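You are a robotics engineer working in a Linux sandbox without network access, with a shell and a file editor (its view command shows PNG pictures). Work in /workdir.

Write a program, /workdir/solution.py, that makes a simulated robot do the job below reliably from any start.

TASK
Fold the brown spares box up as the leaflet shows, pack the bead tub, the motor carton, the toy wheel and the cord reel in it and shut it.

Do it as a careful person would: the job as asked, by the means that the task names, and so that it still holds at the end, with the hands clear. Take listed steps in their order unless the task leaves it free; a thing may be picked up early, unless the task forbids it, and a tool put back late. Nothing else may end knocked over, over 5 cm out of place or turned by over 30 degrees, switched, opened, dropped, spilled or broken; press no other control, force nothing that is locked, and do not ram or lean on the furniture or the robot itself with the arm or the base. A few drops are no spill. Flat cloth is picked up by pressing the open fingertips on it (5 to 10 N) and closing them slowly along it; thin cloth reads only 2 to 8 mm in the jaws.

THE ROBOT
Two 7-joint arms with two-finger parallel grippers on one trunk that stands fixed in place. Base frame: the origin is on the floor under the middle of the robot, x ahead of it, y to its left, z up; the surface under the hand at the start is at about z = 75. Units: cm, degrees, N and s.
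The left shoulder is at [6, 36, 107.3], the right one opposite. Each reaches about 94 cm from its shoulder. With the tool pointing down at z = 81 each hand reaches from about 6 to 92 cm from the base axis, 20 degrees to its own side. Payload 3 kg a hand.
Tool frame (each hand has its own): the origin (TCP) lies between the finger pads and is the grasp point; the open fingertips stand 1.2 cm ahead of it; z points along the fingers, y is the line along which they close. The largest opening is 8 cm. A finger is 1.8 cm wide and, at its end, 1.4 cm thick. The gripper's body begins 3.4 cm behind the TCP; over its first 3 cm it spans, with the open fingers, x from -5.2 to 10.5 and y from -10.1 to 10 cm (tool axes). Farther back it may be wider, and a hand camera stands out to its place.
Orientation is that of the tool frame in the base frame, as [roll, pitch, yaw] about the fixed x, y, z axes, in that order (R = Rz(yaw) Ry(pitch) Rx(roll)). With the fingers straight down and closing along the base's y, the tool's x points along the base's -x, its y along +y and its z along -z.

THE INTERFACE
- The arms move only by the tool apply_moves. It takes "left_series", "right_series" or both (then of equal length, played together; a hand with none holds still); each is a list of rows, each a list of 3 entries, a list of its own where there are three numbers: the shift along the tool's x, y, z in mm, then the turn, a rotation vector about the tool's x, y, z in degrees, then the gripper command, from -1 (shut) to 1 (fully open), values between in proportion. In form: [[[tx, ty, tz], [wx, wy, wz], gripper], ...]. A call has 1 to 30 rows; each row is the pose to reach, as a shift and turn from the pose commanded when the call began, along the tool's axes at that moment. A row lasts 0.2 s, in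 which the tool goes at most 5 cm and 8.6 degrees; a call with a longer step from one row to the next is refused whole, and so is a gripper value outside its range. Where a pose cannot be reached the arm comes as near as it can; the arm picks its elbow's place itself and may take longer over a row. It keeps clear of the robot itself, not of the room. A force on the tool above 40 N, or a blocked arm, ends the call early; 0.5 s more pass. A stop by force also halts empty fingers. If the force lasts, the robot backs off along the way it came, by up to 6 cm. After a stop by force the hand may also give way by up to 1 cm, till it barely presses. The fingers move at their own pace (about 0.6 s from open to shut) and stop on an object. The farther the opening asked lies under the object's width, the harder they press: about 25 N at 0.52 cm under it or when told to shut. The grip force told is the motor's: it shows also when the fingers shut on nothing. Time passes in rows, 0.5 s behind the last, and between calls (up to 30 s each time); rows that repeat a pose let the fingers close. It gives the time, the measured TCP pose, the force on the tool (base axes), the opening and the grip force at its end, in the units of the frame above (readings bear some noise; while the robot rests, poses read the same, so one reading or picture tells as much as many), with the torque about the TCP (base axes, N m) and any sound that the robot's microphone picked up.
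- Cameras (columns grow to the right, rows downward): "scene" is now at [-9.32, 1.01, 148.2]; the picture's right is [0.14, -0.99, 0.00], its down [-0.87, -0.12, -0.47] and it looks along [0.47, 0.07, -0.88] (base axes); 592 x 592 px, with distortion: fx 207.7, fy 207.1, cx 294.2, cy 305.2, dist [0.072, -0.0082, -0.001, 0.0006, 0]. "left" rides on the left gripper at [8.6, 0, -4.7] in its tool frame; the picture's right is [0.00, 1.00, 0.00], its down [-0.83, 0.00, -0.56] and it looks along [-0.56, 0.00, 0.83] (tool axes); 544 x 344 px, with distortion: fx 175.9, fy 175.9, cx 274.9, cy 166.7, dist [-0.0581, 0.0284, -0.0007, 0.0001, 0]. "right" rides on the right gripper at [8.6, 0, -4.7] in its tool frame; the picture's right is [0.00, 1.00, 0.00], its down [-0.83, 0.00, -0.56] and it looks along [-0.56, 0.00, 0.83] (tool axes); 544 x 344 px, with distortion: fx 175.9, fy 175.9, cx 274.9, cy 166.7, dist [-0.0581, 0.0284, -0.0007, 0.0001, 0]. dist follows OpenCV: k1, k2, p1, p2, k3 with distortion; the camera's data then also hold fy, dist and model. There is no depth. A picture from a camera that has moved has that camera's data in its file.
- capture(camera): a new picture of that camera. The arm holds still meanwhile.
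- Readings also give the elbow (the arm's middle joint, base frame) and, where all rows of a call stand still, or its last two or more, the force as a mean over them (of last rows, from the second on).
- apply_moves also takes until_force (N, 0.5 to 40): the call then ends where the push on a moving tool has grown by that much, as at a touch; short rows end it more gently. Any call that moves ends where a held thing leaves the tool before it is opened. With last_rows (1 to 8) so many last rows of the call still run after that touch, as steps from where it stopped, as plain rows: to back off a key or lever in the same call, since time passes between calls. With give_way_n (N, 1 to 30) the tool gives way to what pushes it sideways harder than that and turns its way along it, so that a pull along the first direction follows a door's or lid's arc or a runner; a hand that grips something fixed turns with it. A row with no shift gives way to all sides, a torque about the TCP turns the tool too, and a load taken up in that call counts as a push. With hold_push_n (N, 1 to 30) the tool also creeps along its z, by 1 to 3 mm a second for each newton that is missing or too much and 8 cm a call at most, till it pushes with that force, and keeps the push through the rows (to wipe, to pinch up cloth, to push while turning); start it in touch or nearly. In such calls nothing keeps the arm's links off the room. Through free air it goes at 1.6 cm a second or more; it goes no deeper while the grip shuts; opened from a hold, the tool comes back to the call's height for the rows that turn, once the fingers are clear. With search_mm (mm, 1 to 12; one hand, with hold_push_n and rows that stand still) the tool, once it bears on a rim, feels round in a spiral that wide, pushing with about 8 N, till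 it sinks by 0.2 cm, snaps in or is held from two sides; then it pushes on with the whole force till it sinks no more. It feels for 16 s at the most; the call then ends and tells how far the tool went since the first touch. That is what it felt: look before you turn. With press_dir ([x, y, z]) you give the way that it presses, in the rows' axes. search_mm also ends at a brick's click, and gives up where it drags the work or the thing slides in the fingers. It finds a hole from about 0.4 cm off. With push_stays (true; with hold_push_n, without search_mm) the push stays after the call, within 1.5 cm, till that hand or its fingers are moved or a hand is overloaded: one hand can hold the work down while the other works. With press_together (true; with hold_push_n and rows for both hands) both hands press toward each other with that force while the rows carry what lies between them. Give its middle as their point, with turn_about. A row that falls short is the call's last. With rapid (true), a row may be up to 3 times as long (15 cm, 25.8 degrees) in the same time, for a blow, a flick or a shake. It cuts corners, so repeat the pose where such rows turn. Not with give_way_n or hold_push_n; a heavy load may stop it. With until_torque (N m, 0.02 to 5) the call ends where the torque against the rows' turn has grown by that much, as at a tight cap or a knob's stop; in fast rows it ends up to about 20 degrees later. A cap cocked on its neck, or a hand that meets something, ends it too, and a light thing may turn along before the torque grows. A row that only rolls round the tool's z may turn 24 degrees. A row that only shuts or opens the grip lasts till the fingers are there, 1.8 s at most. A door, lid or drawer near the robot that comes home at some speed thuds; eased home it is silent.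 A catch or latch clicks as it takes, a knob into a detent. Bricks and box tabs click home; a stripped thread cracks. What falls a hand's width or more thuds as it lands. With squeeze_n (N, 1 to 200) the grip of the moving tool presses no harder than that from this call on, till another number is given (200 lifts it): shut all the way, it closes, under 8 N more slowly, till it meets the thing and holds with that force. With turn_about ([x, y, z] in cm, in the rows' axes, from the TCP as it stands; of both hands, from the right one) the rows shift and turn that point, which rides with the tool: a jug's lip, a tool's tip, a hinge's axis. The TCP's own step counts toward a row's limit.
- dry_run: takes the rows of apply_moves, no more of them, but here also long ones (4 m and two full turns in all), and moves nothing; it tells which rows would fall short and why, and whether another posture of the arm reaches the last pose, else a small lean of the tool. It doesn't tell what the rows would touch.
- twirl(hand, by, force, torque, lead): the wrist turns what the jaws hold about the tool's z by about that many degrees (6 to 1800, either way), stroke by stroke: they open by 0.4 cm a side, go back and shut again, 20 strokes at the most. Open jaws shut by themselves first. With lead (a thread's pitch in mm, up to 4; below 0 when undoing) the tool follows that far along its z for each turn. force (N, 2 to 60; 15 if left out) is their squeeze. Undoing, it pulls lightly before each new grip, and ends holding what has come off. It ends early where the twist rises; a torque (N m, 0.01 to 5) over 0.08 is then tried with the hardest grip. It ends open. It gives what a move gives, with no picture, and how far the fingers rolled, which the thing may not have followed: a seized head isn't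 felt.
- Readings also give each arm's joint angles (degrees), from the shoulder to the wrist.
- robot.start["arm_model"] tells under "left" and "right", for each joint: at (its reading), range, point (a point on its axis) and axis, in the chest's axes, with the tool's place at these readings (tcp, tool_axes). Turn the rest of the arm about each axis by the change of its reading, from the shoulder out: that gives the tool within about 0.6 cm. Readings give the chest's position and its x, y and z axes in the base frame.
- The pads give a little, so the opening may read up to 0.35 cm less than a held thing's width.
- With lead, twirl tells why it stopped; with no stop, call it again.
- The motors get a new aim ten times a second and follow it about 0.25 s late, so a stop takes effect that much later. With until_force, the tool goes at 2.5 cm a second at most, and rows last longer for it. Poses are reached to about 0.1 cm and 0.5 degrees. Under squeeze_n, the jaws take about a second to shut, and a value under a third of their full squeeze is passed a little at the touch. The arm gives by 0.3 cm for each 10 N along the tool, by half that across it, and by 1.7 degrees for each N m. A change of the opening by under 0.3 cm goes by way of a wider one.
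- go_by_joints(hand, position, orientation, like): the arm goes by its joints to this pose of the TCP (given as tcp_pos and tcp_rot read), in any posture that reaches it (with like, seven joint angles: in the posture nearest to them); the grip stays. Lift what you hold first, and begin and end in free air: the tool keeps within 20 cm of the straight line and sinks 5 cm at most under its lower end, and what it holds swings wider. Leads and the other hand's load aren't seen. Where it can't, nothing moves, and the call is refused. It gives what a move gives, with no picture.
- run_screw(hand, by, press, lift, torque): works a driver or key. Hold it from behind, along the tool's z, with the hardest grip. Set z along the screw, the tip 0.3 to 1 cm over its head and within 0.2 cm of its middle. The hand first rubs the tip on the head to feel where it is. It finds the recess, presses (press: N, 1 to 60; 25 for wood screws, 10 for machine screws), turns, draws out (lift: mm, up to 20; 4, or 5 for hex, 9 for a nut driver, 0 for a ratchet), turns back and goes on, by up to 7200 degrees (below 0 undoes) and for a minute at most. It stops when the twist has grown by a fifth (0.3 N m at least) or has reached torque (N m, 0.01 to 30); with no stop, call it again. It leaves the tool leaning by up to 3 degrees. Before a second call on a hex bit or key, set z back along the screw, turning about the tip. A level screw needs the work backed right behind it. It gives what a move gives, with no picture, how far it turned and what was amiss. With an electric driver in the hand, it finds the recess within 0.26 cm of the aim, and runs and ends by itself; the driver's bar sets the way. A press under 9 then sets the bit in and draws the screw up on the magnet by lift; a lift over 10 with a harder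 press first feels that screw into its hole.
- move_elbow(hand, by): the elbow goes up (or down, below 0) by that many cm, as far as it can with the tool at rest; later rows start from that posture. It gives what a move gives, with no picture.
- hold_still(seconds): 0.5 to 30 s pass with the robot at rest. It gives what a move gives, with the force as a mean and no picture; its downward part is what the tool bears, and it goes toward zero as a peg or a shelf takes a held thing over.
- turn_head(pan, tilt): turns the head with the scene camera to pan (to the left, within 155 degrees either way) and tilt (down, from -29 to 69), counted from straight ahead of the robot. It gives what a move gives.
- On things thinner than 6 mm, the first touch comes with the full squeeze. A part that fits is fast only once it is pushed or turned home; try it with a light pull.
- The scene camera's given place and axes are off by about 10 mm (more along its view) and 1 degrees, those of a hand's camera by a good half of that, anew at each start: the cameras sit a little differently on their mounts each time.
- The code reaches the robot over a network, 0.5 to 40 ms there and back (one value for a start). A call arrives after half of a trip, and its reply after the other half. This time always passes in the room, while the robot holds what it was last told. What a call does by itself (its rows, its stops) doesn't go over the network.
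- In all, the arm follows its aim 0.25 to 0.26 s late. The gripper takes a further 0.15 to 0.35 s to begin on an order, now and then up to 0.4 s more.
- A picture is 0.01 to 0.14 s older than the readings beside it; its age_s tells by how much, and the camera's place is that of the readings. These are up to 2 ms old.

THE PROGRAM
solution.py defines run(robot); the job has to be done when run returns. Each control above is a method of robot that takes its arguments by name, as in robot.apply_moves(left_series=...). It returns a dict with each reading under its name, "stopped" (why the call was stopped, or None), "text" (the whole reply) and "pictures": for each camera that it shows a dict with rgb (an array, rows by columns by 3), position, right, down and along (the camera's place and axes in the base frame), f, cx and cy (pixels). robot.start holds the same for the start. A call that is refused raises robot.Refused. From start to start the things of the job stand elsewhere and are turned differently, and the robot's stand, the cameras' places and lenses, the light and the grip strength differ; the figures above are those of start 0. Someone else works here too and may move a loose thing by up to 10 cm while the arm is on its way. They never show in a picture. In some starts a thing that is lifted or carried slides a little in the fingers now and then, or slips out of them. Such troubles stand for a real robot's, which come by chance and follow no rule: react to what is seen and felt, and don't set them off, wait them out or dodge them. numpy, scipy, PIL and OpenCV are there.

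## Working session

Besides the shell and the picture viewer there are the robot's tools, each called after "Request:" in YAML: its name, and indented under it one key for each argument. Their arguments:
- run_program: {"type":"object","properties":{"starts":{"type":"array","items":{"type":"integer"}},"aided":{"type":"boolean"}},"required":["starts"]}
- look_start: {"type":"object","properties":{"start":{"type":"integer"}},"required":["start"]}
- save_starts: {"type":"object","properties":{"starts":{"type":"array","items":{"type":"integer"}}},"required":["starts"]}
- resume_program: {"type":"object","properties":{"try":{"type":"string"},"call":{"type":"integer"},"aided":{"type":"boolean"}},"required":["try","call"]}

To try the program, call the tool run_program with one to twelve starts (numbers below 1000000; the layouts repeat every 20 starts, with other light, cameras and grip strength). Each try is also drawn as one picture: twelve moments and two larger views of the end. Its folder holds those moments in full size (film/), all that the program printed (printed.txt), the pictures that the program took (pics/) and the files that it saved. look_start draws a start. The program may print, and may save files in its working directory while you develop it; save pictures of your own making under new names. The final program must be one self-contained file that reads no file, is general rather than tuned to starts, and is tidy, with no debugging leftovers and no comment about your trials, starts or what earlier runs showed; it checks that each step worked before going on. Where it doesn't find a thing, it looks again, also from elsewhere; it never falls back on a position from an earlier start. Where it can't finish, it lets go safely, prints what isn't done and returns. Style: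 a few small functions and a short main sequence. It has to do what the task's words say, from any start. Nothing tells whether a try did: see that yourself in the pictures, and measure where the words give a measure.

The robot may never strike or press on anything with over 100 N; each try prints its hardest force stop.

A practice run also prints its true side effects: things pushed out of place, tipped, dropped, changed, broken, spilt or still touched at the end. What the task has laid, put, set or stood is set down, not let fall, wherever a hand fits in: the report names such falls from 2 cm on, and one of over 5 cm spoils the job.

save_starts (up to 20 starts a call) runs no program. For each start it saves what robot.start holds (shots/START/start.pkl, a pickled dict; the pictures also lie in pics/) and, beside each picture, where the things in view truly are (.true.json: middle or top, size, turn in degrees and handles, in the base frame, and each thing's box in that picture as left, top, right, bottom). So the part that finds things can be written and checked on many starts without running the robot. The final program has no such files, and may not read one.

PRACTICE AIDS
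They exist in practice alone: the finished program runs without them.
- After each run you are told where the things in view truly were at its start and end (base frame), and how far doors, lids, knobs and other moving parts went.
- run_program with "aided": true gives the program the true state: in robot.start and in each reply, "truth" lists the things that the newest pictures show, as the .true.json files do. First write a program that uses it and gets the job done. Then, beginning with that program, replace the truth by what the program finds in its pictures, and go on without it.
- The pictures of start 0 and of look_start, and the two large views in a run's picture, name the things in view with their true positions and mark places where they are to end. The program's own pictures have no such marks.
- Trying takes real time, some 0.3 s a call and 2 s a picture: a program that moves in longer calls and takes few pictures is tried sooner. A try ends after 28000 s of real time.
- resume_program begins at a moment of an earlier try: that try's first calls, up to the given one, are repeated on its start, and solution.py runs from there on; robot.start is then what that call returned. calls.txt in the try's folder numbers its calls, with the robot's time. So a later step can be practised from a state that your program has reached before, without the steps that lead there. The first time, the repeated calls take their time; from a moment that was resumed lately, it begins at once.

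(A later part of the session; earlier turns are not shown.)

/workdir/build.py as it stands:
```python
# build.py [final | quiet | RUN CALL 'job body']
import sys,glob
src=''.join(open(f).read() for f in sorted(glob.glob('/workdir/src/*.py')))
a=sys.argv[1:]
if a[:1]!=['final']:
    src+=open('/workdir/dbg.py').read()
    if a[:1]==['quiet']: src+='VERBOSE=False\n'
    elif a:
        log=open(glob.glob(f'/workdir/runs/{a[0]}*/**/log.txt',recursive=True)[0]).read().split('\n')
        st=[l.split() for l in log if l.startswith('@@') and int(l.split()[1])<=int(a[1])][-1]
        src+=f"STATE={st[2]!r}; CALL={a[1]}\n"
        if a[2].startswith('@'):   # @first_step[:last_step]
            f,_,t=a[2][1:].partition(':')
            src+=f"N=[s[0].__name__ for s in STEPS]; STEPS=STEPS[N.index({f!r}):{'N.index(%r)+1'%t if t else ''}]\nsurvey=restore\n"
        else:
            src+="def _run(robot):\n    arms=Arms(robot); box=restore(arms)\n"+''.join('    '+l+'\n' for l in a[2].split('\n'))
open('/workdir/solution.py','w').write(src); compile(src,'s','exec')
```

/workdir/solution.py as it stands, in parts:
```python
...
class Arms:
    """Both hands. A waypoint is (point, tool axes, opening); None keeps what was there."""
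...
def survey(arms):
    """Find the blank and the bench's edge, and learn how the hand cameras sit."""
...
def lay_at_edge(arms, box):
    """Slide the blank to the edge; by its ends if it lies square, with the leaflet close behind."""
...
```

Request:
run_program:
  starts: [204,209,212,215,216,217,207,203,205,206]
  aided: false

```text
start 204: the program ran to its end; ended at 847 s after 511 calls; force stops 0; side effects: none; picture: runs/097_start204/film.png
truly, at the start (base frame, cm): brown spares box middle [57.9, -7.1, 75.1], turned 162.0 degrees; bead tub middle [66.2, 34.3, 76.3], turned -29.0 degrees; brown spares box inside top [57.8, -7.3, 75.3], turned 162.0 degrees; motor carton middle [59.7, 22.5, 76.3], turned -146.0 degrees; toy wheel middle [57.1, -47.2, 76.0], turned 123.0 degrees; cord reel middle [71.8, -30.9, 76.3], turned -161.0 degrees; brown spares box lid middle [51.4, -27.3, 75.1], turned to 0.0 degrees (shut 90.0, open 0.0); brown spares box right lid wing middle [41.5, -24.4, 75.1], turned to 0.0 degrees (shut 90.0, open 0.0); brown spares box back wall middle [54.5, -17.5, 75.1], turned to -0.0 degrees (shut 90.0, open 0.0); brown spares box right back ear middle [43.8, -13.9, 75.1], turned to 0.0 degrees (shut 90.0, open 0.0); brown spares box lid flap middle [48.4, -36.6, 75.1], turned to 0.0 degrees (shut 90.0, open 0.0); brown spares box left lid wing middle [61.0, -30.7, 75.1], turned to 0.0 degrees (shut 90.0, open 0.0); brown spares box left back ear middle [65.3, -20.8, 75.1], turned to 0.0 degrees (shut 90.0, open 0.0); brown spares box right side middle [47.1, -3.7, 75.1], turned to -0.0 degrees (shut 90.0, open 0.0); brown spares box inner wall middle [63.0, 8.8, 75.1], turned to -0.0 degrees (shut 90.0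, open 0.0); brown spares box wall top middle [62.1, 6.0, 75.1], turned to -0.0 degrees (shut 90.0, open 0.0)
truly, at the end (base frame, cm): brown spares box middle [55.2, -0.1, 75.1], turned 180.0 degrees; brown spares box wall top middle [55.3, 7.8, 80.5], turned to 78.8 degrees (shut 90.0, open 0.0); brown spares box inner wall middle [55.3, 7.4, 78.0], turned to 100.3 degrees (shut 90.0, open 0.0); brown spares box front wall middle [55.3, 8.1, 77.8], turned to 89.6 degrees (shut 90.0, open 0.0); brown spares box lid flap middle [55.3, 6.9, 78.0], turned to 86.5 degrees (shut 90.0, open 0.0); brown spares box right front ear middle [49.6, 7.8, 77.8], turned to 89.6 degrees (shut 90.0, open 0.0); brown spares box lid middle [55.2, -0.8, 80.3], turned to 93.3 degrees (shut 90.0, open 0.0); brown spares box right lid wing middle [47.4, -0.4, 78.3], turned to 98.6 degrees (shut 90.0, open 0.0); brown spares box right side middle [46.6, 0.0, 77.8], turned to 89.7 degrees (shut 90.0, open 0.0); brown spares box left lid wing middle [63.1, -0.5, 78.3], turned to 98.9 degrees (shut 90.0, open 0.0); brown spares box back wall middle [55.2, -8.3, 77.8], turned to 87.7 degrees (shut 90.0, open 0.0); brown spares box left side middle [63.9, -0.1, 77.8], turned to 89.4 degrees (shut 90.0, open 0.0); brown spares box right back ear middle [49.5, -7.9, 77.8], turned to 89.5 degrees (shut 90.0, open 0.0); leaflet middle [92.1, -17.6, 88.3], turned -79.0 degrees
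truly, parts that move: brown spares box lid turns from 90 (shut) to 0 (open) degrees: 0 at the start, -1 to 93.3 on the way, 93.3 at the end; brown spares box right lid wing turns from 90 (shut) to 0 (open) degrees: 0 at the start, 0 to 172 on the way, 98.6 at the end; brown spares box back wall turns from 90 (shut) to 0 (open) degrees: -0 at the start, -0.7 to 90.5 on the way, 87.7 at the end; brown spares box right back ear turns from 90 (shut) to 0 (open) degrees: 0 at the start, -18.1 to 151.4 on the way, 89.5 at the end; brown spares box lid flap turns from 90 (shut) to 0 (open) degrees: 0 at the start, 0 to 109.5 on the way, 86.5 at the end; brown spares box left lid wing turns from 90 (shut) to 0 (open) degrees: 0 at the start, 0 to 172 on the way, 98.9 at the end; brown spares box left back ear turns from 90 (shut) to 0 (open) degrees: 0 at the start, -13.6 to 149.9 on the way, 89.8 at the end; brown spares box right side turns from 90 (shut) to 0 (open) degrees: -0 at the start, -0 to 142.7 on the way, 89.7 at the end

start 209: the program ran to its end; ended at 877 s after 540 calls; force stops 0; side effects: none; picture: runs/097_start209/film.png
truly, at the start (base frame, cm): brown spares box middle [54.7, -4.1, 75.1], turned -19.0 degrees; bead tub middle [78.2, 32.5, 76.3], turned -49.0 degrees; brown spares box inside top [54.8, -3.9, 75.3], turned -19.0 degrees; motor carton middle [58.6, 34.1, 76.3], turned -40.0 degrees; toy wheel middle [63.2, -55.3, 76.0], turned 178.0 degrees; cord reel middle [53.5, -43.9, 76.3], turned 148.0 degrees; brown spares box left lid wing middle [52.0, 19.5, 75.1], turned to 0.0 degrees (shut 90.0, open 0.0); brown spares box inner wall middle [49.3, -20.0, 75.1], turned to -0.0 degrees (shut 90.0, open 0.0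); brown spares box wall top middle [50.3, -17.2, 75.1], turned to -0.0 degrees (shut 90.0, open 0.0); brown spares box left back ear middle [47.5, 9.7, 75.1], turned to 0.0 degrees (shut 90.0, open 0.0); brown spares box front wall middle [51.3, -14.3, 75.1], turned to -0.0 degrees (shut 90.0, open 0.0); brown spares box lid middle [61.5, 15.9, 75.1], turned to 0.0 degrees (shut 90.0, open 0.0); brown spares box right front ear middle [62.0, -17.9, 75.1], turned to -0.0 degrees (shut 90.0, open 0.0); brown spares box lid flap middle [64.7, 25.2, 75.1], turned to 0.0 degrees (shut 90.0, open 0.0); brown spares box back wall middle [58.2, 6.2, 75.1], turned to -0.0 degrees (shut 90.0, open 0.0); brown spares box left front ear middle [40.6, -10.6, 75.1], turned to -0.0 degrees (shut 90.0, open 0.0)
truly, at the end (base frame, cm): brown spares box middle [55.3, 0.0, 75.1], turned 0.0 degrees; brown spares box wall top middle [55.4, -7.8, 80.5], turned to 78.0 degrees (shut 90.0, open 0.0); brown spares box lid flap middle [55.4, -7.0, 78.1], turned to 87.1 degrees (shut 90.0, open 0.0); brown spares box inner wall middle [55.4, -7.4, 78.0], turned to 101.1 degrees (shut 90.0, open 0.0); brown spares box front wall middle [55.4, -8.1, 77.8], turned to 89.6 degrees (shut 90.0, open 0.0); brown spares box left front ear middle [49.6, -7.8, 77.8], turned to 89.6 degrees (shut 90.0, open 0.0); brown spares box lid middle [55.3, 0.8, 80.4], turned to 92.7 degrees (shut 90.0, open 0.0); brown spares box left lid wing middle [47.4, 0.4, 78.4], turned to 98.6 degrees (shut 90.0, open 0.0); brown spares box left side middle [46.6, 0.0, 77.8], turned to 89.3 degrees (shut 90.0, open 0.0); brown spares box back wall middle [55.3, 8.3, 77.8], turned to 87.7 degrees (shut 90.0, open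 0.0); brown spares box right side middle [64.0, 0.1, 77.8], turned to 89.3 degrees (shut 90.0, open 0.0); brown spares box left back ear middle [49.5, 7.9, 77.8], turned to 89.5 degrees (shut 90.0, open 0.0); leaflet middle [88.2, -20.0, 88.3], turned -91.0 degrees
truly, parts that move: brown spares box left lid wing turns from 90 (shut) to 0 (open) degrees: 0 at the start, 0 to 172 on the way, 98.6 at the end; brown spares box inner wall turns from 90 (shut) to 0 (open) degrees: -0 at the start, -0 to 125.4 on the way, 101.1 at the end; brown spares box wall top turns from 90 (shut) to 0 (open) degrees: -0 at the start, -0.1 to 80.5 on the way, 78 at the end; brown spares box left back ear turns from 90 (shut) to 0 (open) degrees: 0 at the start, -22.8 to 151 on the way, 89.5 at the end; brown spares box front wall turns from 90 (shut) to 0 (open) degrees: -0 at the start, -1.2 to 90.5 on the way, 89.6 at the end; brown spares box lid turns from 90 (shut) to 0 (open) degrees: 0 at the start, -1.2 to 92.7 on the way, 92.7 at the end; brown spares box right front ear turns from 90 (shut) to 0 (open) degrees: -0 at the start, -10.5 to 148.9 on the way, 89.6 at the end; brown spares box lid flap turns from 90 (shut) to 0 (open) degrees: 0 at the start, -1.6 to 106.7 on the way, 87.1 at the end

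start 212: the program ran to its end; ended at 823 s after 486 calls; force stops 0; side effects: none; picture: runs/097_start212/film.png
truly, at the start (base frame, cm): brown spares box middle [49.7, 8.2, 75.1], turned 175.0 degrees; bead tub middle [48.4, 40.5, 76.3], turned 13.0 degrees; brown spares box inside top [49.7, 8.0, 75.3], turned 175.0 degrees; motor carton middle [35.8, 42.0, 76.3], turned 74.0 degrees; toy wheel middle [44.5, -33.2, 76.0], turned -82.0 degrees; cord reel middle [37.2, -27.4, 76.3], turned 156.0 degrees; brown spares box inner wall middle [51.1, 24.9, 75.1], turned to -0.0 degrees (shut 90.0, open 0.0); brown spares box wall top middle [50.9, 22.0, 75.1], turned to -0.0 degrees (shut 90.0, open 0.0); brown spares box front wall middle [50.6, 19.0, 75.1], turned to -0.0 degrees (shut 90.0, open 0.0); brown spares box right front ear middle [39.4, 19.9, 75.1], turned to -0.0 degrees (shut 90.0, open 0.0); brown spares box left front ear middle [61.9, 17.9, 75.1], turned to -0.0 degrees (shut 90.0, open 0.0); brown spares box right side middle [38.4, 9.2, 75.1], turned to -0.0 degrees (shut 90.0, open 0.0); brown spares box left side middle [61.0, 7.2, 75.1], turned to -0.0 degrees (shut 90.0, open 0.0); leaflet middle [79.8, -4.1, 88.3], turned -86.0 degrees; brown spares box left lid wing middle [58.0, -14.1, 75.1], turned to 0.0 degrees (shut 90.0, open 0.0); brown spares box left back ear middle [60.0, -3.5, 75.1], turned to 0.0 degrees (shut 90.0, open 0.0)
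truly, at the end (base frame, cm): brown spares box middle [45.5, 0.0, 75.1], turned 180.0 degrees; brown spares box wall top middle [45.5, 7.8, 80.5], turned to 77.3 degrees (shut 90.0, open 0.0); brown spares box inner wall middle [45.5, 7.5, 78.0], turned to 101.7 degrees (shut 90.0, open 0.0); brown spares box lid flap middle [45.5, 7.0, 78.1], turned to 86.8 degrees (shut 90.0, open 0.0); brown spares box front wall middle [45.5, 8.2, 77.8], turned to 89.6 degrees (shut 90.0, open 0.0); brown spares box right front ear middle [39.8, 7.8, 77.8], turned to 89.6 degrees (shut 90.0, open 0.0); brown spares box lid middle [45.5, -0.7, 80.4], turned to 93.0 degrees (shut 90.0, open 0.0); brown spares box right lid wing middle [37.6, -0.4, 78.3], turned to 98.2 degrees (shut 90.0, open 0.0); brown spares box right side middle [36.8, 0.0, 77.8], turned to 89.6 degrees (shut 90.0, open 0.0); brown spares box back wall middle [45.5, -8.3, 77.8], turned to 87.7 degrees (shut 90.0, open 0.0); brown spares box left side middle [54.2, 0.0, 77.8], turned to 89.4 degrees (shut 90.0, open 0.0); brown spares box right back ear middle [39.8, -7.9, 77.8], turned to 89.5 degrees (shut 90.0, open 0.0); leaflet middle [79.8, -4.1, 88.3], turned -86.0 degrees
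truly, parts that move: brown spares box inner wall turns from 90 (shut) to 0 (open) degrees: -0 at the start, -0.3 to 125 on the way, 101.7 at the end; brown spares box wall top turns from 90 (shut) to 0 (open) degrees: -0 at the start, -0.3 to 80.1 on the way, 77.3 at the end; brown spares box front wall turns from 90 (shut) to 0 (open) degrees: -0 at the start, -1.2 to 90.5 on the way, 89.6 at the end; brown spares box right front ear turns from 90 (shut) to 0 (open) degrees: -0 at the start, -20.5 to 150.2 on the way, 89.6 at the end; brown spares box left front ear turns from 90 (shut) to 0 (open) degrees: -0 at the start, -13.4 to 150.5 on the way, 89.6 at the end; brown spares box right side turns from 90 (shut) to 0 (open) degrees: -0 at the start, -0 to 143.5 on the way, 89.6 at the end; brown spares box left side turns from 90 (shut) to 0 (open) degrees: -0 at the start, -0 to 142.6 on the way, 89.4 at the end; brown spares box left lid wing turns from 90 (shut) to 0 (open) degrees: 0 at the start, 0 to 172 on the way, 98.8 at the end

start 215: the program ran to its end; ended at 841 s after 504 calls; force stops 0; side effects: none; picture: runs/097_start215/film.png
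truly, at the start (base frame, cm): brown spares box middle [56.1, -0.8, 75.1], turned -12.0 degrees; bead tub middle [44.3, 35.6, 76.3], turned -170.0 degrees; brown spares box inside top [56.2, -0.6, 75.3], turned -12.0 degrees; motor carton middle [63.3, 41.2, 76.3], turned 83.0 degrees; toy wheel middle [55.9, -28.9, 76.0], turned 63.0 degrees; cord reel middle [65.1, -25.2, 76.3], turned -68.0 degrees; brown spares box lid flap middle [62.6, 29.5, 75.1], turned to 0.0 degrees (shut 90.0, open 0.0); brown spares box left lid wing middle [50.6, 22.4, 75.1], turned to 0.0 degrees (shut 90.0, open 0.0); brown spares box lid middle [60.5, 19.9, 75.1], turned to 0.0 degrees (shut 90.0, open 0.0); brown spares box inner wall middle [52.6, -17.2, 75.1], turned to -0.0 degrees (shut 90.0, open 0.0); brown spares box wall top middle [53.2, -14.3, 75.1], turned to -0.0 degrees (shut 90.0, open 0.0); brown spares box right front ear middle [64.9, -13.7, 75.1], turned to -0.0 degrees (shut 90.0, open 0.0); brown spares box front wall middle [53.9, -11.4, 75.1], turned to -0.0 degrees (shut 90.0, open 0.0); brown spares box right lid wing middle [70.6, 18.1, 75.1], turned to 0.0 degrees (shut 90.0, open 0.0); brown spares box back wall middle [58.4, 9.8, 75.1], turned to -0.0 degrees (shut 90.0, open 0.0); brown spares box left back ear middle [47.3, 12.1, 75.1], turned to 0.0 degrees (shut 90.0, open 0.0)
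truly, at the end (base frame, cm): brown spares box middle [50.4, 0.2, 75.1], turned 0.0 degrees; brown spares box wall top middle [50.4, -7.6, 80.5], turned to 78.4 degrees (shut 90.0, open 0.0); brown spares box inner wall middle [50.4, -7.2, 78.0], turned to 100.7 degrees (shut 90.0, open 0.0); brown spares box front wall middle [50.4, -7.9, 77.8], turned to 89.6 degrees (shut 90.0, open 0.0); brown spares box lid flap middle [50.4, -6.8, 77.9], turned to 86.2 degrees (shut 90.0, open 0.0); brown spares box left front ear middle [44.7, -7.6, 77.8], turned to 89.6 degrees (shut 90.0, open 0.0); brown spares box lid middle [50.4, 0.9, 80.3], turned to 93.6 degrees (shut 90.0, open 0.0); brown spares box left lid wing middle [42.5, 0.6, 78.2], turned to 98.5 degrees (shut 90.0, open 0.0); brown spares box left side middle [41.7, 0.2, 77.8], turned to 89.6 degrees (shut 90.0, open 0.0); brown spares box back wall middle [50.3, 8.5, 77.8], turned to 87.7 degrees (shut 90.0, open 0.0); brown spares box right side middle [59.0, 0.3, 77.8], turned to 89.5 degrees (shut 90.0, open 0.0); brown spares box left back ear middle [44.6, 8.0, 77.8], turned to 89.5 degrees (shut 90.0, open 0.0); leaflet middle [84.4, 5.6, 88.3], turned -105.0 degrees
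truly, parts that move: brown spares box lid flap turns from 90 (shut) to 0 (open) degrees: 0 at the start, 0 to 103.5 on the way, 86.2 at the end; brown spares box left lid wing turns from 90 (shut) to 0 (open) degrees: 0 at the start, 0 to 172 on the way, 98.5 at the end; brown spares box lid turns from 90 (shut) to 0 (open) degrees: 0 at the start, -1.3 to 93.6 on the way, 93.6 at the end; brown spares box inner wall turns from 90 (shut) to 0 (open) degrees: -0 at the start, -0 to 125.8 on the way, 100.7 at the end; brown spares box wall top turns from 90 (shut) to 0 (open) degrees: -0 at the start, -0.2 to 81.6 on the way, 78.4 at the end; brown spares box right front ear turns from 90 (shut) to 0 (open) degrees: -0 at the start, -13.5 to 151 on the way, 89.6 at the end; brown spares box front wall turns from 90 (shut) to 0 (open) degrees: -0 at the start, -1.7 to 90.5 on the way, 89.6 at the end; brown spares box right lid wing turns from 90 (shut) to 0 (open) degrees: 0 at the start, 0 to 172 on the way, 98.2 at the end

start 216: the program ran to its end; ended at 850 s after 512 calls; force stops 0; side effects: none; picture: runs/097_start216/film.png
truly, at the start (base frame, cm): brown spares box middle [63.4, 2.2, 75.1], turned 167.0 degrees; bead tub middle [49.9, 24.6, 76.3], turned -30.0 degrees; brown spares box inside top [63.4, 2.0, 75.3], turned 167.0 degrees; motor carton middle [78.3, 31.5, 76.3], turned 30.0 degrees; toy wheel middle [70.5, -42.5, 76.0], turned -92.0 degrees; cord reel middle [60.6, -36.2, 76.3], turned -94.0 degrees; brown spares box lid flap middle [56.7, -28.0, 75.1], turned to 0.0 degrees (shut 90.0, open 0.0); brown spares box lid middle [58.9, -18.4, 75.1], turned to 0.0 degrees (shut 90.0, open 0.0); brown spares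 box right lid wing middle [48.8, -16.5, 75.1], turned to 0.0 degrees (shut 90.0, open 0.0); brown spares box left lid wing middle [68.8, -21.0, 75.1], turned to 0.0 degrees (shut 90.0, open 0.0); brown spares box back wall middle [61.1, -8.4, 75.1], turned to -0.0 degrees (shut 90.0, open 0.0); brown spares box inner wall middle [67.1, 18.6, 75.1], turned to -0.0 degrees (shut 90.0, open 0.0); brown spares box wall top middle [66.5, 15.7, 75.1], turned to -0.0 degrees (shut 90.0, open 0.0); brown spares box right back ear middle [50.1, -5.8, 75.1], turned to 0.0 degrees (shut 90.0, open 0.0); brown spares box front wall middle [65.8, 12.8, 75.1], turned to -0.0 degrees (shut 90.0, open 0.0); brown spares box left back ear middle [72.1, -10.8, 75.1], turned to 0.0 degrees (shut 90.0, open 0.0)
truly, at the end (base frame, cm): brown spares box middle [60.3, -0.1, 75.1], turned 180.0 degrees; brown spares box wall top middle [60.3, 7.8, 80.5], turned to 78.1 degrees (shut 90.0, open 0.0); brown spares box inner wall middle [60.3, 7.4, 78.0], turned to 101.0 degrees (shut 90.0, open 0.0); brown spares box front wall middle [60.3, 8.1, 77.8], turned to 89.6 degrees (shut 90.0, open 0.0); brown spares box lid flap middle [60.3, 7.0, 78.0], turned to 86.6 degrees (shut 90.0, open 0.0); brown spares box right front ear middle [54.6, 7.8, 77.8], turned to 89.6 degrees (shut 90.0, open 0.0); brown spares box lid middle [60.3, -0.8, 80.3], turned to 93.2 degrees (shut 90.0, open 0.0); brown spares box right lid wing middle [52.4, -0.4, 78.3], turned to 98.4 degrees (shut 90.0, open 0.0); brown spares box right side middle [51.6, 0.0, 77.8], turned to 89.7 degrees (shut 90.0, open 0.0); brown spares box back wall middle [60.2, -8.3, 77.8], turned to 87.7 degrees (shut 90.0, open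 0.0); brown spares box left side middle [68.9, -0.1, 77.8], turned to 89.4 degrees (shut 90.0, open 0.0); brown spares box right back ear middle [54.5, -7.9, 77.8], turned to 89.5 degrees (shut 90.0, open 0.0)
truly, parts that move: brown spares box lid flap turns from 90 (shut) to 0 (open) degrees: 0 at the start, 0 to 109.3 on the way, 86.6 at the end; brown spares box lid turns from 90 (shut) to 0 (open) degrees: 0 at the start, -1.1 to 93.2 on the way, 93.2 at the end; brown spares box right lid wing turns from 90 (shut) to 0 (open) degrees: 0 at the start, 0 to 172 on the way, 98.4 at the end; brown spares box left lid wing turns from 90 (shut) to 0 (open) degrees: 0 at the start, 0 to 172 on the way, 98.3 at the end; brown spares box back wall turns from 90 (shut) to 0 (open) degrees: -0 at the start, -0.4 to 90.5 on the way, 87.7 at the end; brown spares box inner wall turns from 90 (shut) to 0 (open) degrees: -0 at the start, -0 to 123.8 on the way, 101 at the end; brown spares box wall top turns from 90 (shut) to 0 (open) degrees: -0 at the start, -0.1 to 79.6 on the way, 78.1 at the end; brown spares box right back ear turns from 90 (shut) to 0 (open) degrees: 0 at the start, -24.2 to 151.3 on the way, 89.5 at the end

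start 217: the program ran to its end; ended at 816 s after 485 calls; force stops 0; side effects: none; picture: runs/097_start217/film.png
truly, at the start (base frame, cm): brown spares box middle [45.9, 17.2, 75.1], turned 169.0 degrees; bead tub middle [35.6, 41.0, 76.3], turned 35.0 degrees; brown spares box inside top [45.9, 17.0, 75.3], turned 169.0 degrees; motor carton middle [50.2, 48.0, 76.3], turned 156.0 degrees; toy wheel middle [42.5, -40.7, 76.0], turned -53.0 degrees; cord reel middle [45.4, -24.4, 76.3], turned -76.0 degrees; brown spares box inner wall middle [49.1, 33.6, 75.1], turned to -0.0 degrees (shut 90.0, open 0.0); brown spares box wall top middle [48.6, 30.7, 75.1], turned to -0.0 degrees (shut 90.0, open 0.0); brown spares box front wall middle [48.0, 27.8, 75.1], turned to -0.0 degrees (shut 90.0, open 0.0); brown spares box right front ear middle [36.9, 29.9, 75.1], turned to -0.0 degrees (shut 90.0, open 0.0); brown spares box left front ear middle [59.1, 25.5, 75.1], turned to -0.0 degrees (shut 90.0, open 0.0); leaflet middle [77.3, 9.5, 88.3], turned -87.0 degrees; brown spares box left lid wing middle [51.9, -5.9, 75.1], turned to 0.0 degrees (shut 90.0, open 0.0); brown spares box left back ear middle [54.9, 4.4, 75.1], turned to 0.0 degrees (shut 90.0, open 0.0); brown spares box right side middle [34.8, 19.3, 75.1], turned to -0.0 degrees (shut 90.0, open 0.0); brown spares box left side middle [57.0, 15.0, 75.1], turned to -0.0 degrees (shut 90.0, open 0.0)
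truly, at the end (base frame, cm): brown spares box middle [45.2, 0.1, 75.1], turned -180.0 degrees; brown spares box wall top middle [45.1, 8.0, 80.5], turned to 78.8 degrees (shut 90.0, open 0.0); brown spares box inner wall middle [45.1, 7.6, 78.0], turned to 100.2 degrees (shut 90.0, open 0.0); brown spares box front wall middle [45.1, 8.3, 77.8], turned to 89.6 degrees (shut 90.0, open 0.0); brown spares box lid flap middle [45.1, 7.2, 78.0], turned to 86.6 degrees (shut 90.0, open 0.0); brown spares box right front ear middle [39.4, 7.9, 77.8], turned to 89.6 degrees (shut 90.0, open 0.0); brown spares box lid middle [45.2, -0.6, 80.3], turned to 93.2 degrees (shut 90.0, open 0.0); brown spares box right lid wing middle [37.3, -0.3, 78.3], turned to 98.4 degrees (shut 90.0, open 0.0); brown spares box right side middle [36.5, 0.1, 77.8], turned to 89.4 degrees (shut 90.0, open 0.0); brown spares box back wall middle [45.2, -8.1, 77.8], turned to 87.7 degrees (shut 90.0, open 0.0); brown spares box left side middle [53.9, 0.2, 77.8], turned to 89.4 degrees (shut 90.0, open 0.0); brown spares box right back ear middle [39.5, -7.8, 77.8], turned to 89.5 degrees (shut 90.0, open 0.0); leaflet middle [77.3, 9.5, 88.3], turned -87.0 degrees
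truly, parts that move: brown spares box inner wall turns from 90 (shut) to 0 (open) degrees: -0 at the start, -0 to 125.3 on the way, 100.2 at the end; brown spares box wall top turns from 90 (shut) to 0 (open) degrees: -0 at the start, -0.2 to 80.6 on the way, 78.8 at the end; brown spares box front wall turns from 90 (shut) to 0 (open) degrees: -0 at the start, -0.6 to 90.5 on the way, 89.6 at the end; brown spares box right front ear turns from 90 (shut) to 0 (open) degrees: -0 at the start, -21.9 to 150.5 on the way, 89.6 at the end; brown spares box left front ear turns from 90 (shut) to 0 (open) degrees: -0 at the start, -12 to 149.7 on the way, 89.6 at the end; brown spares box left lid wing turns from 90 (shut) to 0 (open) degrees: 0 at the start, 0 to 172 on the way, 98.2 at the end; brown spares box left back ear turns from 90 (shut) to 0 (open) degrees: 0 at the start, -12.2 to 150.3 on the way, 89.8 at the end; brown spares box right side turns from 90 (shut) to 0 (open) degrees: -0 at the start, -0.6 to 144 on the way, 89.4 at the end

start 207: the program ran to its end; ended at 189 s after 150 calls; force stops 0; side effects: none; picture: runs/097_start207/film.png
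truly, at the start (base frame, cm): brown spares box middle [66.9, 10.7, 75.1], turned 151.0 degrees; bead tub middle [56.2, 40.5, 76.3], turned 101.0 degrees; brown spares box inside top [66.8, 10.5, 75.3], turned 151.0 degrees; motor carton middle [68.2, 35.6, 76.3], turned -102.0 degrees; toy wheel middle [68.1, -34.4, 76.0], turned -16.0 degrees; cord reel middle [73.5, -24.9, 76.3], turned -109.0 degrees; brown spares box left lid wing middle [65.3, -13.1, 75.1], turned to 0.0 degrees (shut 90.0, open 0.0); brown spares box lid flap middle [51.8, -16.4, 75.1], turned to 0.0 degrees (shut 90.0, open 0.0); brown spares box right front ear middle [62.2, 25.6, 75.1], turned to -0.0 degrees (shut 90.0, open 0.0); brown spares box lid middle [56.6, -7.8, 75.1], turned to 0.0 degrees (shut 90.0, open 0.0); brown spares box right side middle [57.0, 16.2, 75.1], turned to -0.0 degrees (shut 90.0, open 0.0); brown spares box left back ear middle [71.5, -4.2, 75.1], turned to 0.0 degrees (shut 90.0, open 0.0); brown spares box front wall middle [72.1, 20.1, 75.1], turned to -0.0 degrees (shut 90.0, open 0.0); brown spares box wall top middle [73.6, 22.7, 75.1], turned to -0.0 degrees (shut 90.0, open 0.0); brown spares box inner wall middle [75.0, 25.3, 75.1], turned to -0.0 degrees (shut 90.0, open 0.0); brown spares box back wall middle [61.6, 1.2, 75.1], turned to -0.0 degrees (shut 90.0, open 0.0)
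truly, at the end (base frame, cm): brown spares box middle [66.9, 10.7, 75.1], turned 151.0 degrees; bead tub middle [56.2, 49.0, 76.3], turned 101.0 degrees; brown spares box inside top [66.8, 10.5, 75.3], turned 151.0 degrees; motor carton middle [68.2, 48.9, 76.3], turned -102.0 degrees; toy wheel middle [68.2, -49.0, 76.0], turned -16.0 degrees; cord reel middle [58.3, -49.0, 76.3], turned -109.0 degrees; brown spares box right front ear middle [62.2, 25.6, 75.1], turned to -0.0 degrees (shut 90.0, open 0.0); brown spares box left lid wing middle [65.3, -13.1, 75.1], turned to 0.0 degrees (shut 90.0, open 0.0); brown spares box lid middle [56.6, -7.8, 75.1], turned to 0.0 degrees (shut 90.0, open 0.0); brown spares box right side middle [57.0, 16.2, 75.1], turned to -0.0 degrees (shut 90.0, open 0.0); brown spares box front wall middle [72.1, 20.1, 75.1], turned to -0.0 degrees (shut 90.0, open 0.0); brown spares box lid flap middle [51.8, -16.4, 75.1], turned to 0.0 degrees (shut 90.0, open 0.0); brown spares box wall top middle [73.6, 22.7, 75.1], turned to -0.0 degrees (shut 90.0, open 0.0); brown spares box left back ear middle [71.5, -4.2, 75.1], turned to 0.0 degrees (shut 90.0, open 0.0); brown spares box inner wall middle [75.0, 25.3, 75.1], turned to -0.0 degrees (shut 90.0, open 0.0); brown spares box back wall middle [61.6, 1.2, 75.1], turned to -0.0 degrees (shut 90.0, open 0.0)
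truly, parts that move: brown spares box left lid wing turns from 90 (shut) to 0 (open) degrees: 0 at the start, 0 to 0 on the way, 0 at the end; brown spares box lid flap turns from 90 (shut) to 0 (open) degrees: 0 at the start, 0 to 0 on the way, 0 at the end; brown spares box right front ear turns from 90 (shut) to 0 (open) degrees: -0 at the start, -0 to -0 on the way, -0 at the end; brown spares box lid turns from 90 (shut) to 0 (open) degrees: 0 at the start, 0 to 0 on the way, 0 at the end; brown spares box right side turns from 90 (shut) to 0 (open) degrees: -0 at the start, -0 to -0 on the way, -0 at the end; brown spares box left back ear turns from 90 (shut) to 0 (open) degrees: 0 at the start, 0 to 0 on the way, 0 at the end; brown spares box front wall turns from 90 (shut) to 0 (open) degrees: -0 at the start, -0 to -0 on the way, -0 at the end; brown spares box wall top turns from 90 (shut) to 0 (open) degrees: -0 at the start, -0 to -0 on the way, -0 at the end
Stopped because the left arm did not reach its pose. Not done: start far crease, raise near side, raise far side, fold front ears, fold back ears, raise front, roll front, raise back, fold flap, turn lid to robot, fold wings, pack, turn lid aside, shut lid

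start 203: the program ran to its end; ended at 880 s after 491 calls; force stops 0; side effects: none; picture: runs/097_start203/film.png
truly, at the start (base frame, cm): brown spares box middle [51.9, 2.8, 75.1], turned -168.0 degrees; bead tub middle [42.1, 30.0, 76.3], turned -67.0 degrees; brown spares box inside top [52.0, 2.7, 75.3], turned -168.0 degrees; motor carton middle [64.4, 30.9, 76.3], turned 81.0 degrees; toy wheel middle [42.1, -33.9, 76.0], turned 33.0 degrees; cord reel middle [56.6, -47.5, 76.3], turned -112.0 degrees; brown spares box lid flap middle [58.6, -27.4, 75.1], turned to 0.0 degrees (shut 90.0, open 0.0); brown spares box left front ear middle [60.7, 15.8, 75.1], turned to -0.0 degrees (shut 90.0, open 0.0); brown spares box lid middle [56.5, -17.8, 75.1], turned to 0.0 degrees (shut 90.0, open 0.0); brown spares box left lid wing middle [66.6, -15.9, 75.1], turned to 0.0 degrees (shut 90.0, open 0.0); brown spares box inner wall middle [48.3, 19.2, 75.1], turned to -0.0 degrees (shut 90.0, open 0.0); brown spares box wall top middle [49.0, 16.3, 75.1], turned to -0.0 degrees (shut 90.0, open 0.0); brown spares box front wall middle [49.6, 13.4, 75.1], turned to -0.0 degrees (shut 90.0, open 0.0); brown spares box right lid wing middle [46.6, -20.4, 75.1], turned to 0.0 degrees (shut 90.0, open 0.0); brown spares box left side middle [63.0, 5.3, 75.1], turned to -0.0 degrees (shut 90.0, open 0.0); brown spares box back wall middle [54.3, -7.8, 75.1], turned to -0.0 degrees (shut 90.0, open 0.0)
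truly, at the end (base frame, cm): brown spares box middle [50.4, -0.1, 75.1], turned -180.0 degrees; brown spares box wall top middle [50.3, 7.8, 80.5], turned to 76.6 degrees (shut 90.0, open 0.0); brown spares box inner wall middle [50.3, 7.4, 78.0], turned to 102.4 degrees (shut 90.0, open 0.0); brown spares box lid flap middle [50.3, 6.9, 78.1], turned to 86.9 degrees (shut 90.0, open 0.0); brown spares box front wall middle [50.3, 8.1, 77.8], turned to 89.6 degrees (shut 90.0, open 0.0); brown spares box right front ear middle [44.6, 7.7, 77.8], turned to 89.6 degrees (shut 90.0, open 0.0); brown spares box lid middle [50.4, -0.8, 80.4], turned to 92.9 degrees (shut 90.0, open 0.0); brown spares box right lid wing middle [42.5, -0.5, 78.3], turned to 98.9 degrees (shut 90.0, open 0.0); brown spares box right side middle [41.7, -0.1, 77.8], turned to 89.5 degrees (shut 90.0, open 0.0); brown spares box back wall middle [50.4, -8.4, 77.8], turned to 87.7 degrees (shut 90.0, open 0.0); brown spares box left side middle [59.0, -0.1, 77.8], turned to 89.4 degrees (shut 90.0, open 0.0); brown spares box right back ear middle [44.6, -7.9, 77.8], turned to 89.5 degrees (shut 90.0, open 0.0); leaflet middle [87.5, -3.0, 88.3], turned -90.0 degrees
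truly, parts that move: brown spares box lid flap turns from 90 (shut) to 0 (open) degrees: 0 at the start, 0 to 109.6 on the way, 86.9 at the end; brown spares box left front ear turns from 90 (shut) to 0 (open) degrees: -0 at the start, -9.5 to 150.2 on the way, 89.6 at the end; brown spares box lid turns from 90 (shut) to 0 (open) degrees: 0 at the start, -1.2 to 92.9 on the way, 92.9 at the end; brown spares box left lid wing turns from 90 (shut) to 0 (open) degrees: 0 at the start, 0 to 172 on the way, 98.6 at the end; brown spares box inner wall turns from 90 (shut) to 0 (open) degrees: -0 at the start, -0 to 124.2 on the way, 102.4 at the end; brown spares box wall top turns from 90 (shut) to 0 (open) degrees: -0 at the start, -0.2 to 79.5 on the way, 76.6 at the end; brown spares box front wall turns from 90 (shut) to 0 (open) degrees: -0 at the start, -1.4 to 90.5 on the way, 89.6 at the end; brown spares box right lid wing turns from 90 (shut) to 0 (open) degrees: 0 at the start, 0 to 172 on the way, 98.9 at the end

start 205: the program ran to its end; ended at 828 s after 485 calls; force stops 0; side effects: none; picture: runs/097_start205/film.png
truly, at the start (base frame, cm): brown spares box middle [49.7, -3.9, 75.1], turned -162.0 degrees; bead tub middle [48.1, 18.6, 76.3], turned 165.0 degrees; brown spares box inside top [49.8, -4.1, 75.3], turned -162.0 degrees; motor carton middle [46.7, 26.1, 76.3], turned 7.0 degrees; toy wheel middle [49.6, -47.7, 76.0], turned -60.0 degrees; cord reel middle [43.7, -38.6, 76.3], turned -106.0 degrees; brown spares box left front ear middle [57.1, 9.8, 75.1], turned to -0.0 degrees (shut 90.0, open 0.0); brown spares box left side middle [60.5, -0.4, 75.1], turned to -0.0 degrees (shut 90.0, open 0.0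); brown spares box right lid wing middle [46.8, -27.5, 75.1], turned to 0.0 degrees (shut 90.0, open 0.0); brown spares box right back ear middle [42.4, -17.7, 75.1], turned to 0.0 degrees (shut 90.0, open 0.0); brown spares box front wall middle [46.3, 6.3, 75.1], turned to -0.0 degrees (shut 90.0, open 0.0); brown spares box wall top middle [45.4, 9.2, 75.1], turned to -0.0 degrees (shut 90.0, open 0.0); brown spares box inner wall middle [44.5, 12.0, 75.1], turned to -0.0 degrees (shut 90.0, open 0.0); brown spares box lid middle [56.4, -24.0, 75.1], turned to 0.0 degrees (shut 90.0, open 0.0); brown spares box back wall middle [53.2, -14.2, 75.1], turned to -0.0 degrees (shut 90.0, open 0.0); brown spares box left back ear middle [63.9, -10.6, 75.1], turned to 0.0 degrees (shut 90.0, open 0.0)
truly, at the end (base frame, cm): brown spares box middle [50.2, 0.2, 75.1], turned -180.0 degrees; brown spares box wall top middle [50.2, 8.1, 80.5], turned to 78.9 degrees (shut 90.0, open 0.0); brown spares box inner wall middle [50.2, 7.7, 78.0], turned to 100.2 degrees (shut 90.0, open 0.0); brown spares box front wall middle [50.2, 8.4, 77.8], turned to 89.6 degrees (shut 90.0, open 0.0); brown spares box lid flap middle [50.2, 7.2, 78.0], turned to 86.7 degrees (shut 90.0, open 0.0); brown spares box right front ear middle [44.5, 8.0, 77.8], turned to 89.6 degrees (shut 90.0, open 0.0); brown spares box lid middle [50.2, -0.5, 80.3], turned to 93.1 degrees (shut 90.0, open 0.0); brown spares box right lid wing middle [42.3, -0.2, 78.3], turned to 98.5 degrees (shut 90.0, open 0.0); brown spares box right side middle [41.5, 0.2, 77.8], turned to 89.4 degrees (shut 90.0, open 0.0); brown spares box left side middle [58.9, 0.2, 77.8], turned to 89.4 degrees (shut 90.0,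 open 0.0); brown spares box back wall middle [50.2, -8.1, 77.8], turned to 87.7 degrees (shut 90.0, open 0.0); brown spares box right back ear middle [44.5, -7.6, 77.8], turned to 89.6 degrees (shut 90.0, open 0.0); leaflet middle [82.9, -22.4, 88.3], turned -101.0 degrees
truly, parts that move: brown spares box left front ear turns from 90 (shut) to 0 (open) degrees: -0 at the start, -12.1 to 148.8 on the way, 89.6 at the end; brown spares box left side turns from 90 (shut) to 0 (open) degrees: -0 at the start, -0 to 142 on the way, 89.4 at the end; brown spares box right lid wing turns from 90 (shut) to 0 (open) degrees: 0 at the start, 0 to 172 on the way, 98.5 at the end; brown spares box right back ear turns from 90 (shut) to 0 (open) degrees: 0 at the start, -23.5 to 149.5 on the way, 89.6 at the end; brown spares box front wall turns from 90 (shut) to 0 (open) degrees: -0 at the start, -0.2 to 90.5 on the way, 89.6 at the end; brown spares box wall top turns from 90 (shut) to 0 (open) degrees: -0 at the start, -0.2 to 81.8 on the way, 78.9 at the end; brown spares box inner wall turns from 90 (shut) to 0 (open) degrees: -0 at the start, -0 to 124 on the way, 100.2 at the end; brown spares box lid turns from 90 (shut) to 0 (open) degrees: 0 at the start, -1.1 to 93.1 on the way, 93.1 at the end

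start 206: the program ran to its end; ended at 800 s after 468 calls; force stops 0; side effects: none; picture: runs/097_start206/film.png
truly, at the start (base frame, cm): brown spares box middle [54.5, -4.3, 75.1], turned 1.0 degrees; bead tub middle [41.4, 32.3, 76.3], turned 101.0 degrees; brown spares box inside top [54.5, -4.1, 75.3], turned 1.0 degrees; motor carton middle [52.8, 41.9, 76.3], turned -71.0 degrees; toy wheel middle [65.0, -50.5, 76.0], turned 40.0 degrees; cord reel middle [43.5, -37.7, 76.3], turned 60.0 degrees; brown spares box lid middle [53.9, 16.8, 75.1], turned to 0.0 degrees (shut 90.0, open 0.0); brown spares box left lid wing middle [43.7, 16.9, 75.1], turned to 0.0 degrees (shut 90.0, open 0.0); brown spares box back wall middle [54.2, 6.6, 75.1], turned to -0.0 degrees (shut 90.0, open 0.0); brown spares box left back ear middle [42.9, 6.2, 75.1], turned to 0.0 degrees (shut 90.0, open 0.0); brown spares box inner wall middle [54.9, -21.0, 75.1], turned to -0.0 degrees (shut 90.0, open 0.0); brown spares box wall top middle [54.8, -18.1, 75.1], turned to -0.0 degrees (shut 90.0, open 0.0); brown spares box left front ear middle [43.4, -15.3, 75.1], turned to -0.0 degrees (shut 90.0, open 0.0); brown spares box lid flap middle [53.7, 26.7, 75.1], turned to 0.0 degrees (shut 90.0, open 0.0); brown spares box right lid wing middle [64.2, 17.4, 75.1], turned to 0.0 degrees (shut 90.0, open 0.0); brown spares box front wall middle [54.7, -15.1, 75.1], turned to -0.0 degrees (shut 90.0, open 0.0)
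truly, at the end (base frame, cm): brown spares box middle [50.2, 0.1, 75.1], turned 0.0 degrees; brown spares box wall top middle [50.2, -7.8, 80.5], turned to 79.2 degrees (shut 90.0, open 0.0); brown spares box inner wall middle [50.2, -7.4, 78.0], turned to 99.9 degrees (shut 90.0, open 0.0); brown spares box front wall middle [50.3, -8.1, 77.8], turned to 89.6 degrees (shut 90.0, open 0.0); brown spares box lid flap middle [50.2, -6.9, 78.0], turned to 86.5 degrees (shut 90.0, open 0.0); brown spares box left front ear middle [44.5, -7.8, 77.8], turned to 89.6 degrees (shut 90.0, open 0.0); brown spares box lid middle [50.2, 0.8, 80.3], turned to 93.3 degrees (shut 90.0, open 0.0); brown spares box left lid wing middle [42.3, 0.4, 78.3], turned to 98.8 degrees (shut 90.0, open 0.0); brown spares box left side middle [41.5, 0.0, 77.8], turned to 89.4 degrees (shut 90.0, open 0.0); brown spares box back wall middle [50.2, 8.3, 77.8], turned to 87.7 degrees (shut 90.0, open 0.0); brown spares box right side middle [58.9, 0.1, 77.8], turned to 89.4 degrees (shut 90.0, open 0.0); brown spares box left back ear middle [44.4, 7.9, 77.8], turned to 89.6 degrees (shut 90.0, open 0.0); leaflet middle [87.4, -9.8, 88.3], turned -106.0 degrees
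truly, parts that move: brown spares box lid turns from 90 (shut) to 0 (open) degrees: 0 at the start, -1.1 to 93.3 on the way, 93.3 at the end; brown spares box left lid wing turns from 90 (shut) to 0 (open) degrees: 0 at the start, 0 to 172 on the way, 98.8 at the end; brown spares box back wall turns from 90 (shut) to 0 (open) degrees: -0 at the start, -0.7 to 90.5 on the way, 87.7 at the end; brown spares box left back ear turns from 90 (shut) to 0 (open) degrees: 0 at the start, -20.3 to 150.1 on the way, 89.6 at the end; brown spares box inner wall turns from 90 (shut) to 0 (open) degrees: -0 at the start, -0.4 to 125.6 on the way, 99.9 at the end; brown spares box wall top turns from 90 (shut) to 0 (open) degrees: -0 at the start, -0.2 to 80.9 on the way, 79.2 at the end; brown spares box left front ear turns from 90 (shut) to 0 (open) degrees: -0 at the start, -20.3 to 149.4 on the way, 89.6 at the end; brown spares box lid flap turns from 90 (shut) to 0 (open) degrees: 0 at the start, 0 to 109 on the way, 86.5 at the end
```

```bash
cd /workdir && cp solution.py solution_097.py && cp -r src src_097 && tail -50 runs/097_start207/calls.txt | cut -c1-160
```

```text
101 126.6 s capture
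102 127.6 s apply_moves
103 129.1 s apply_moves
104 129.9 s go_by_joints
105 130.7 s go_by_joints
106 130.8 s capture
107 130.8 s capture
108 134.2 s apply_moves
109 135.5 s apply_moves
110 136.3 s apply_moves
111 138.0 s apply_moves
112 138.8 s apply_moves
113 141.2 s apply_moves
114 142.7 s apply_moves
115 143.6 s apply_moves
116 144.7 s apply_moves
117 145.9 s go_by_joints
118 149.6 s go_by_joints
119 149.6 s capture
120 149.7 s capture
121 152.3 s apply_moves
122 153.8 s apply_moves
123 154.6 s apply_moves
124 156.3 s apply_moves
125 157.0 s apply_moves
126 158.9 s apply_moves
127 160.4 s apply_moves
128 161.3 s apply_moves
129 164.2 s apply_moves
130 165.6 s go_by_joints
131 167.7 s go_by_joints
132 167.8 s capture
133 167.8 s capture
134 170.8 s apply_moves
135 171.5 s apply_moves
136 172.3 s apply_moves
137 174.0 s apply_moves
138 174.8 s apply_moves
139 175.8 s apply_moves
140 176.7 s apply_moves
141 179.6 s apply_moves
142 181.0 s go_by_joints
143 183.2 s go_by_joints
144 183.2 s capture
145 183.2 s capture
146 184.5 s apply_moves
147 186.1 s apply_moves
148 186.8 s apply_moves
149 188.3 s apply_moves
150 189.1 s apply_moves
```

View /workdir/runs/097_start207/film.png

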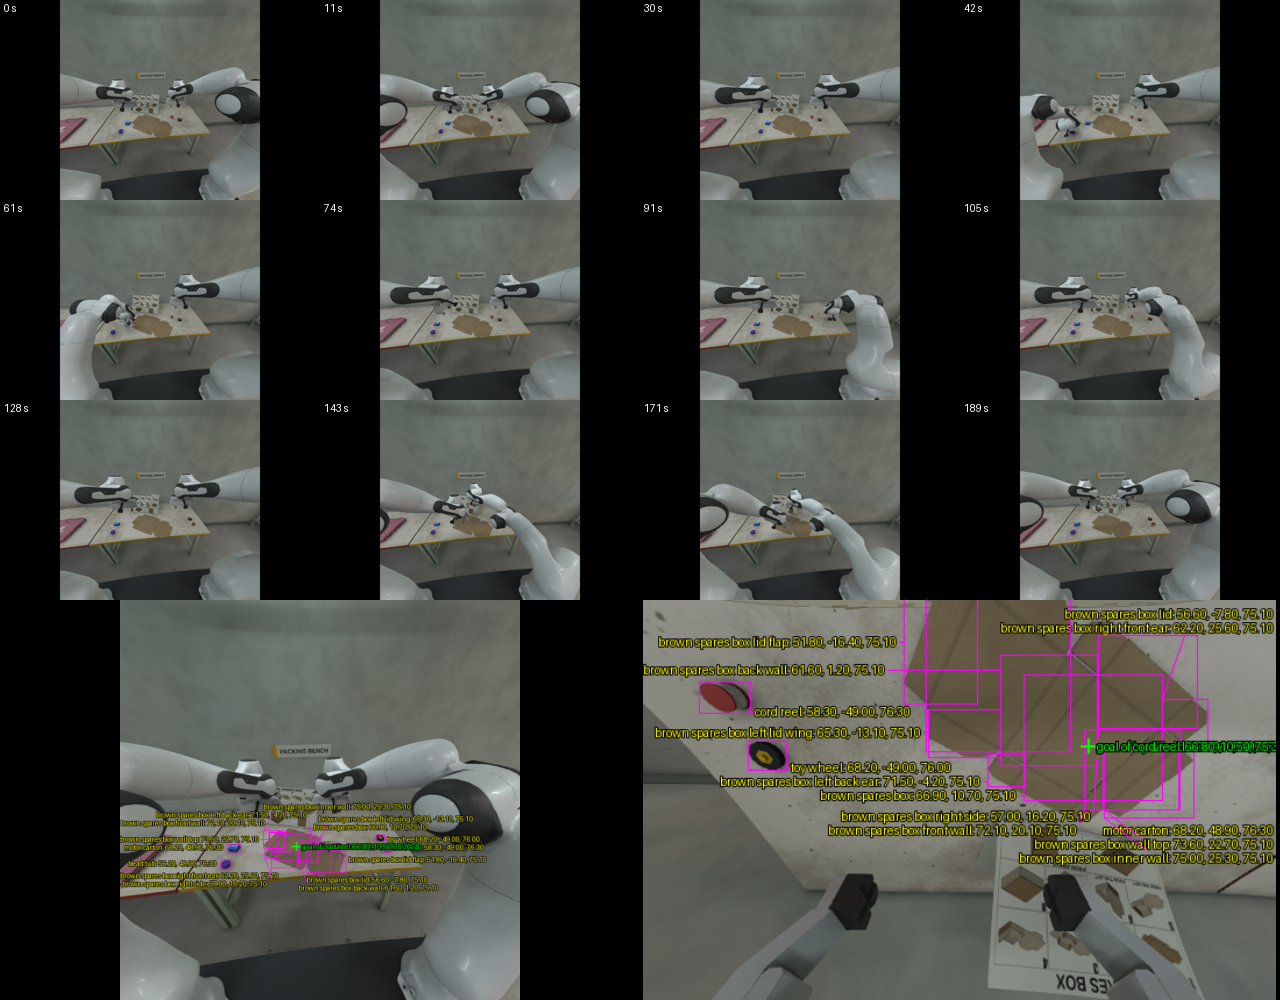

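```bash
cd /workdir && python3 build.py && cat >> solution.py <<'E'
def _run(robot):
    arms=Arms(robot); box=survey(arms); print(box.side)
    try: lay_at_edge(arms,box)
    except Stuck: pass
    print('\n'.join(l[:200] for l in LOG.lines[-9:] if l[0]!='@'))
E
```

```text
(no output)
```

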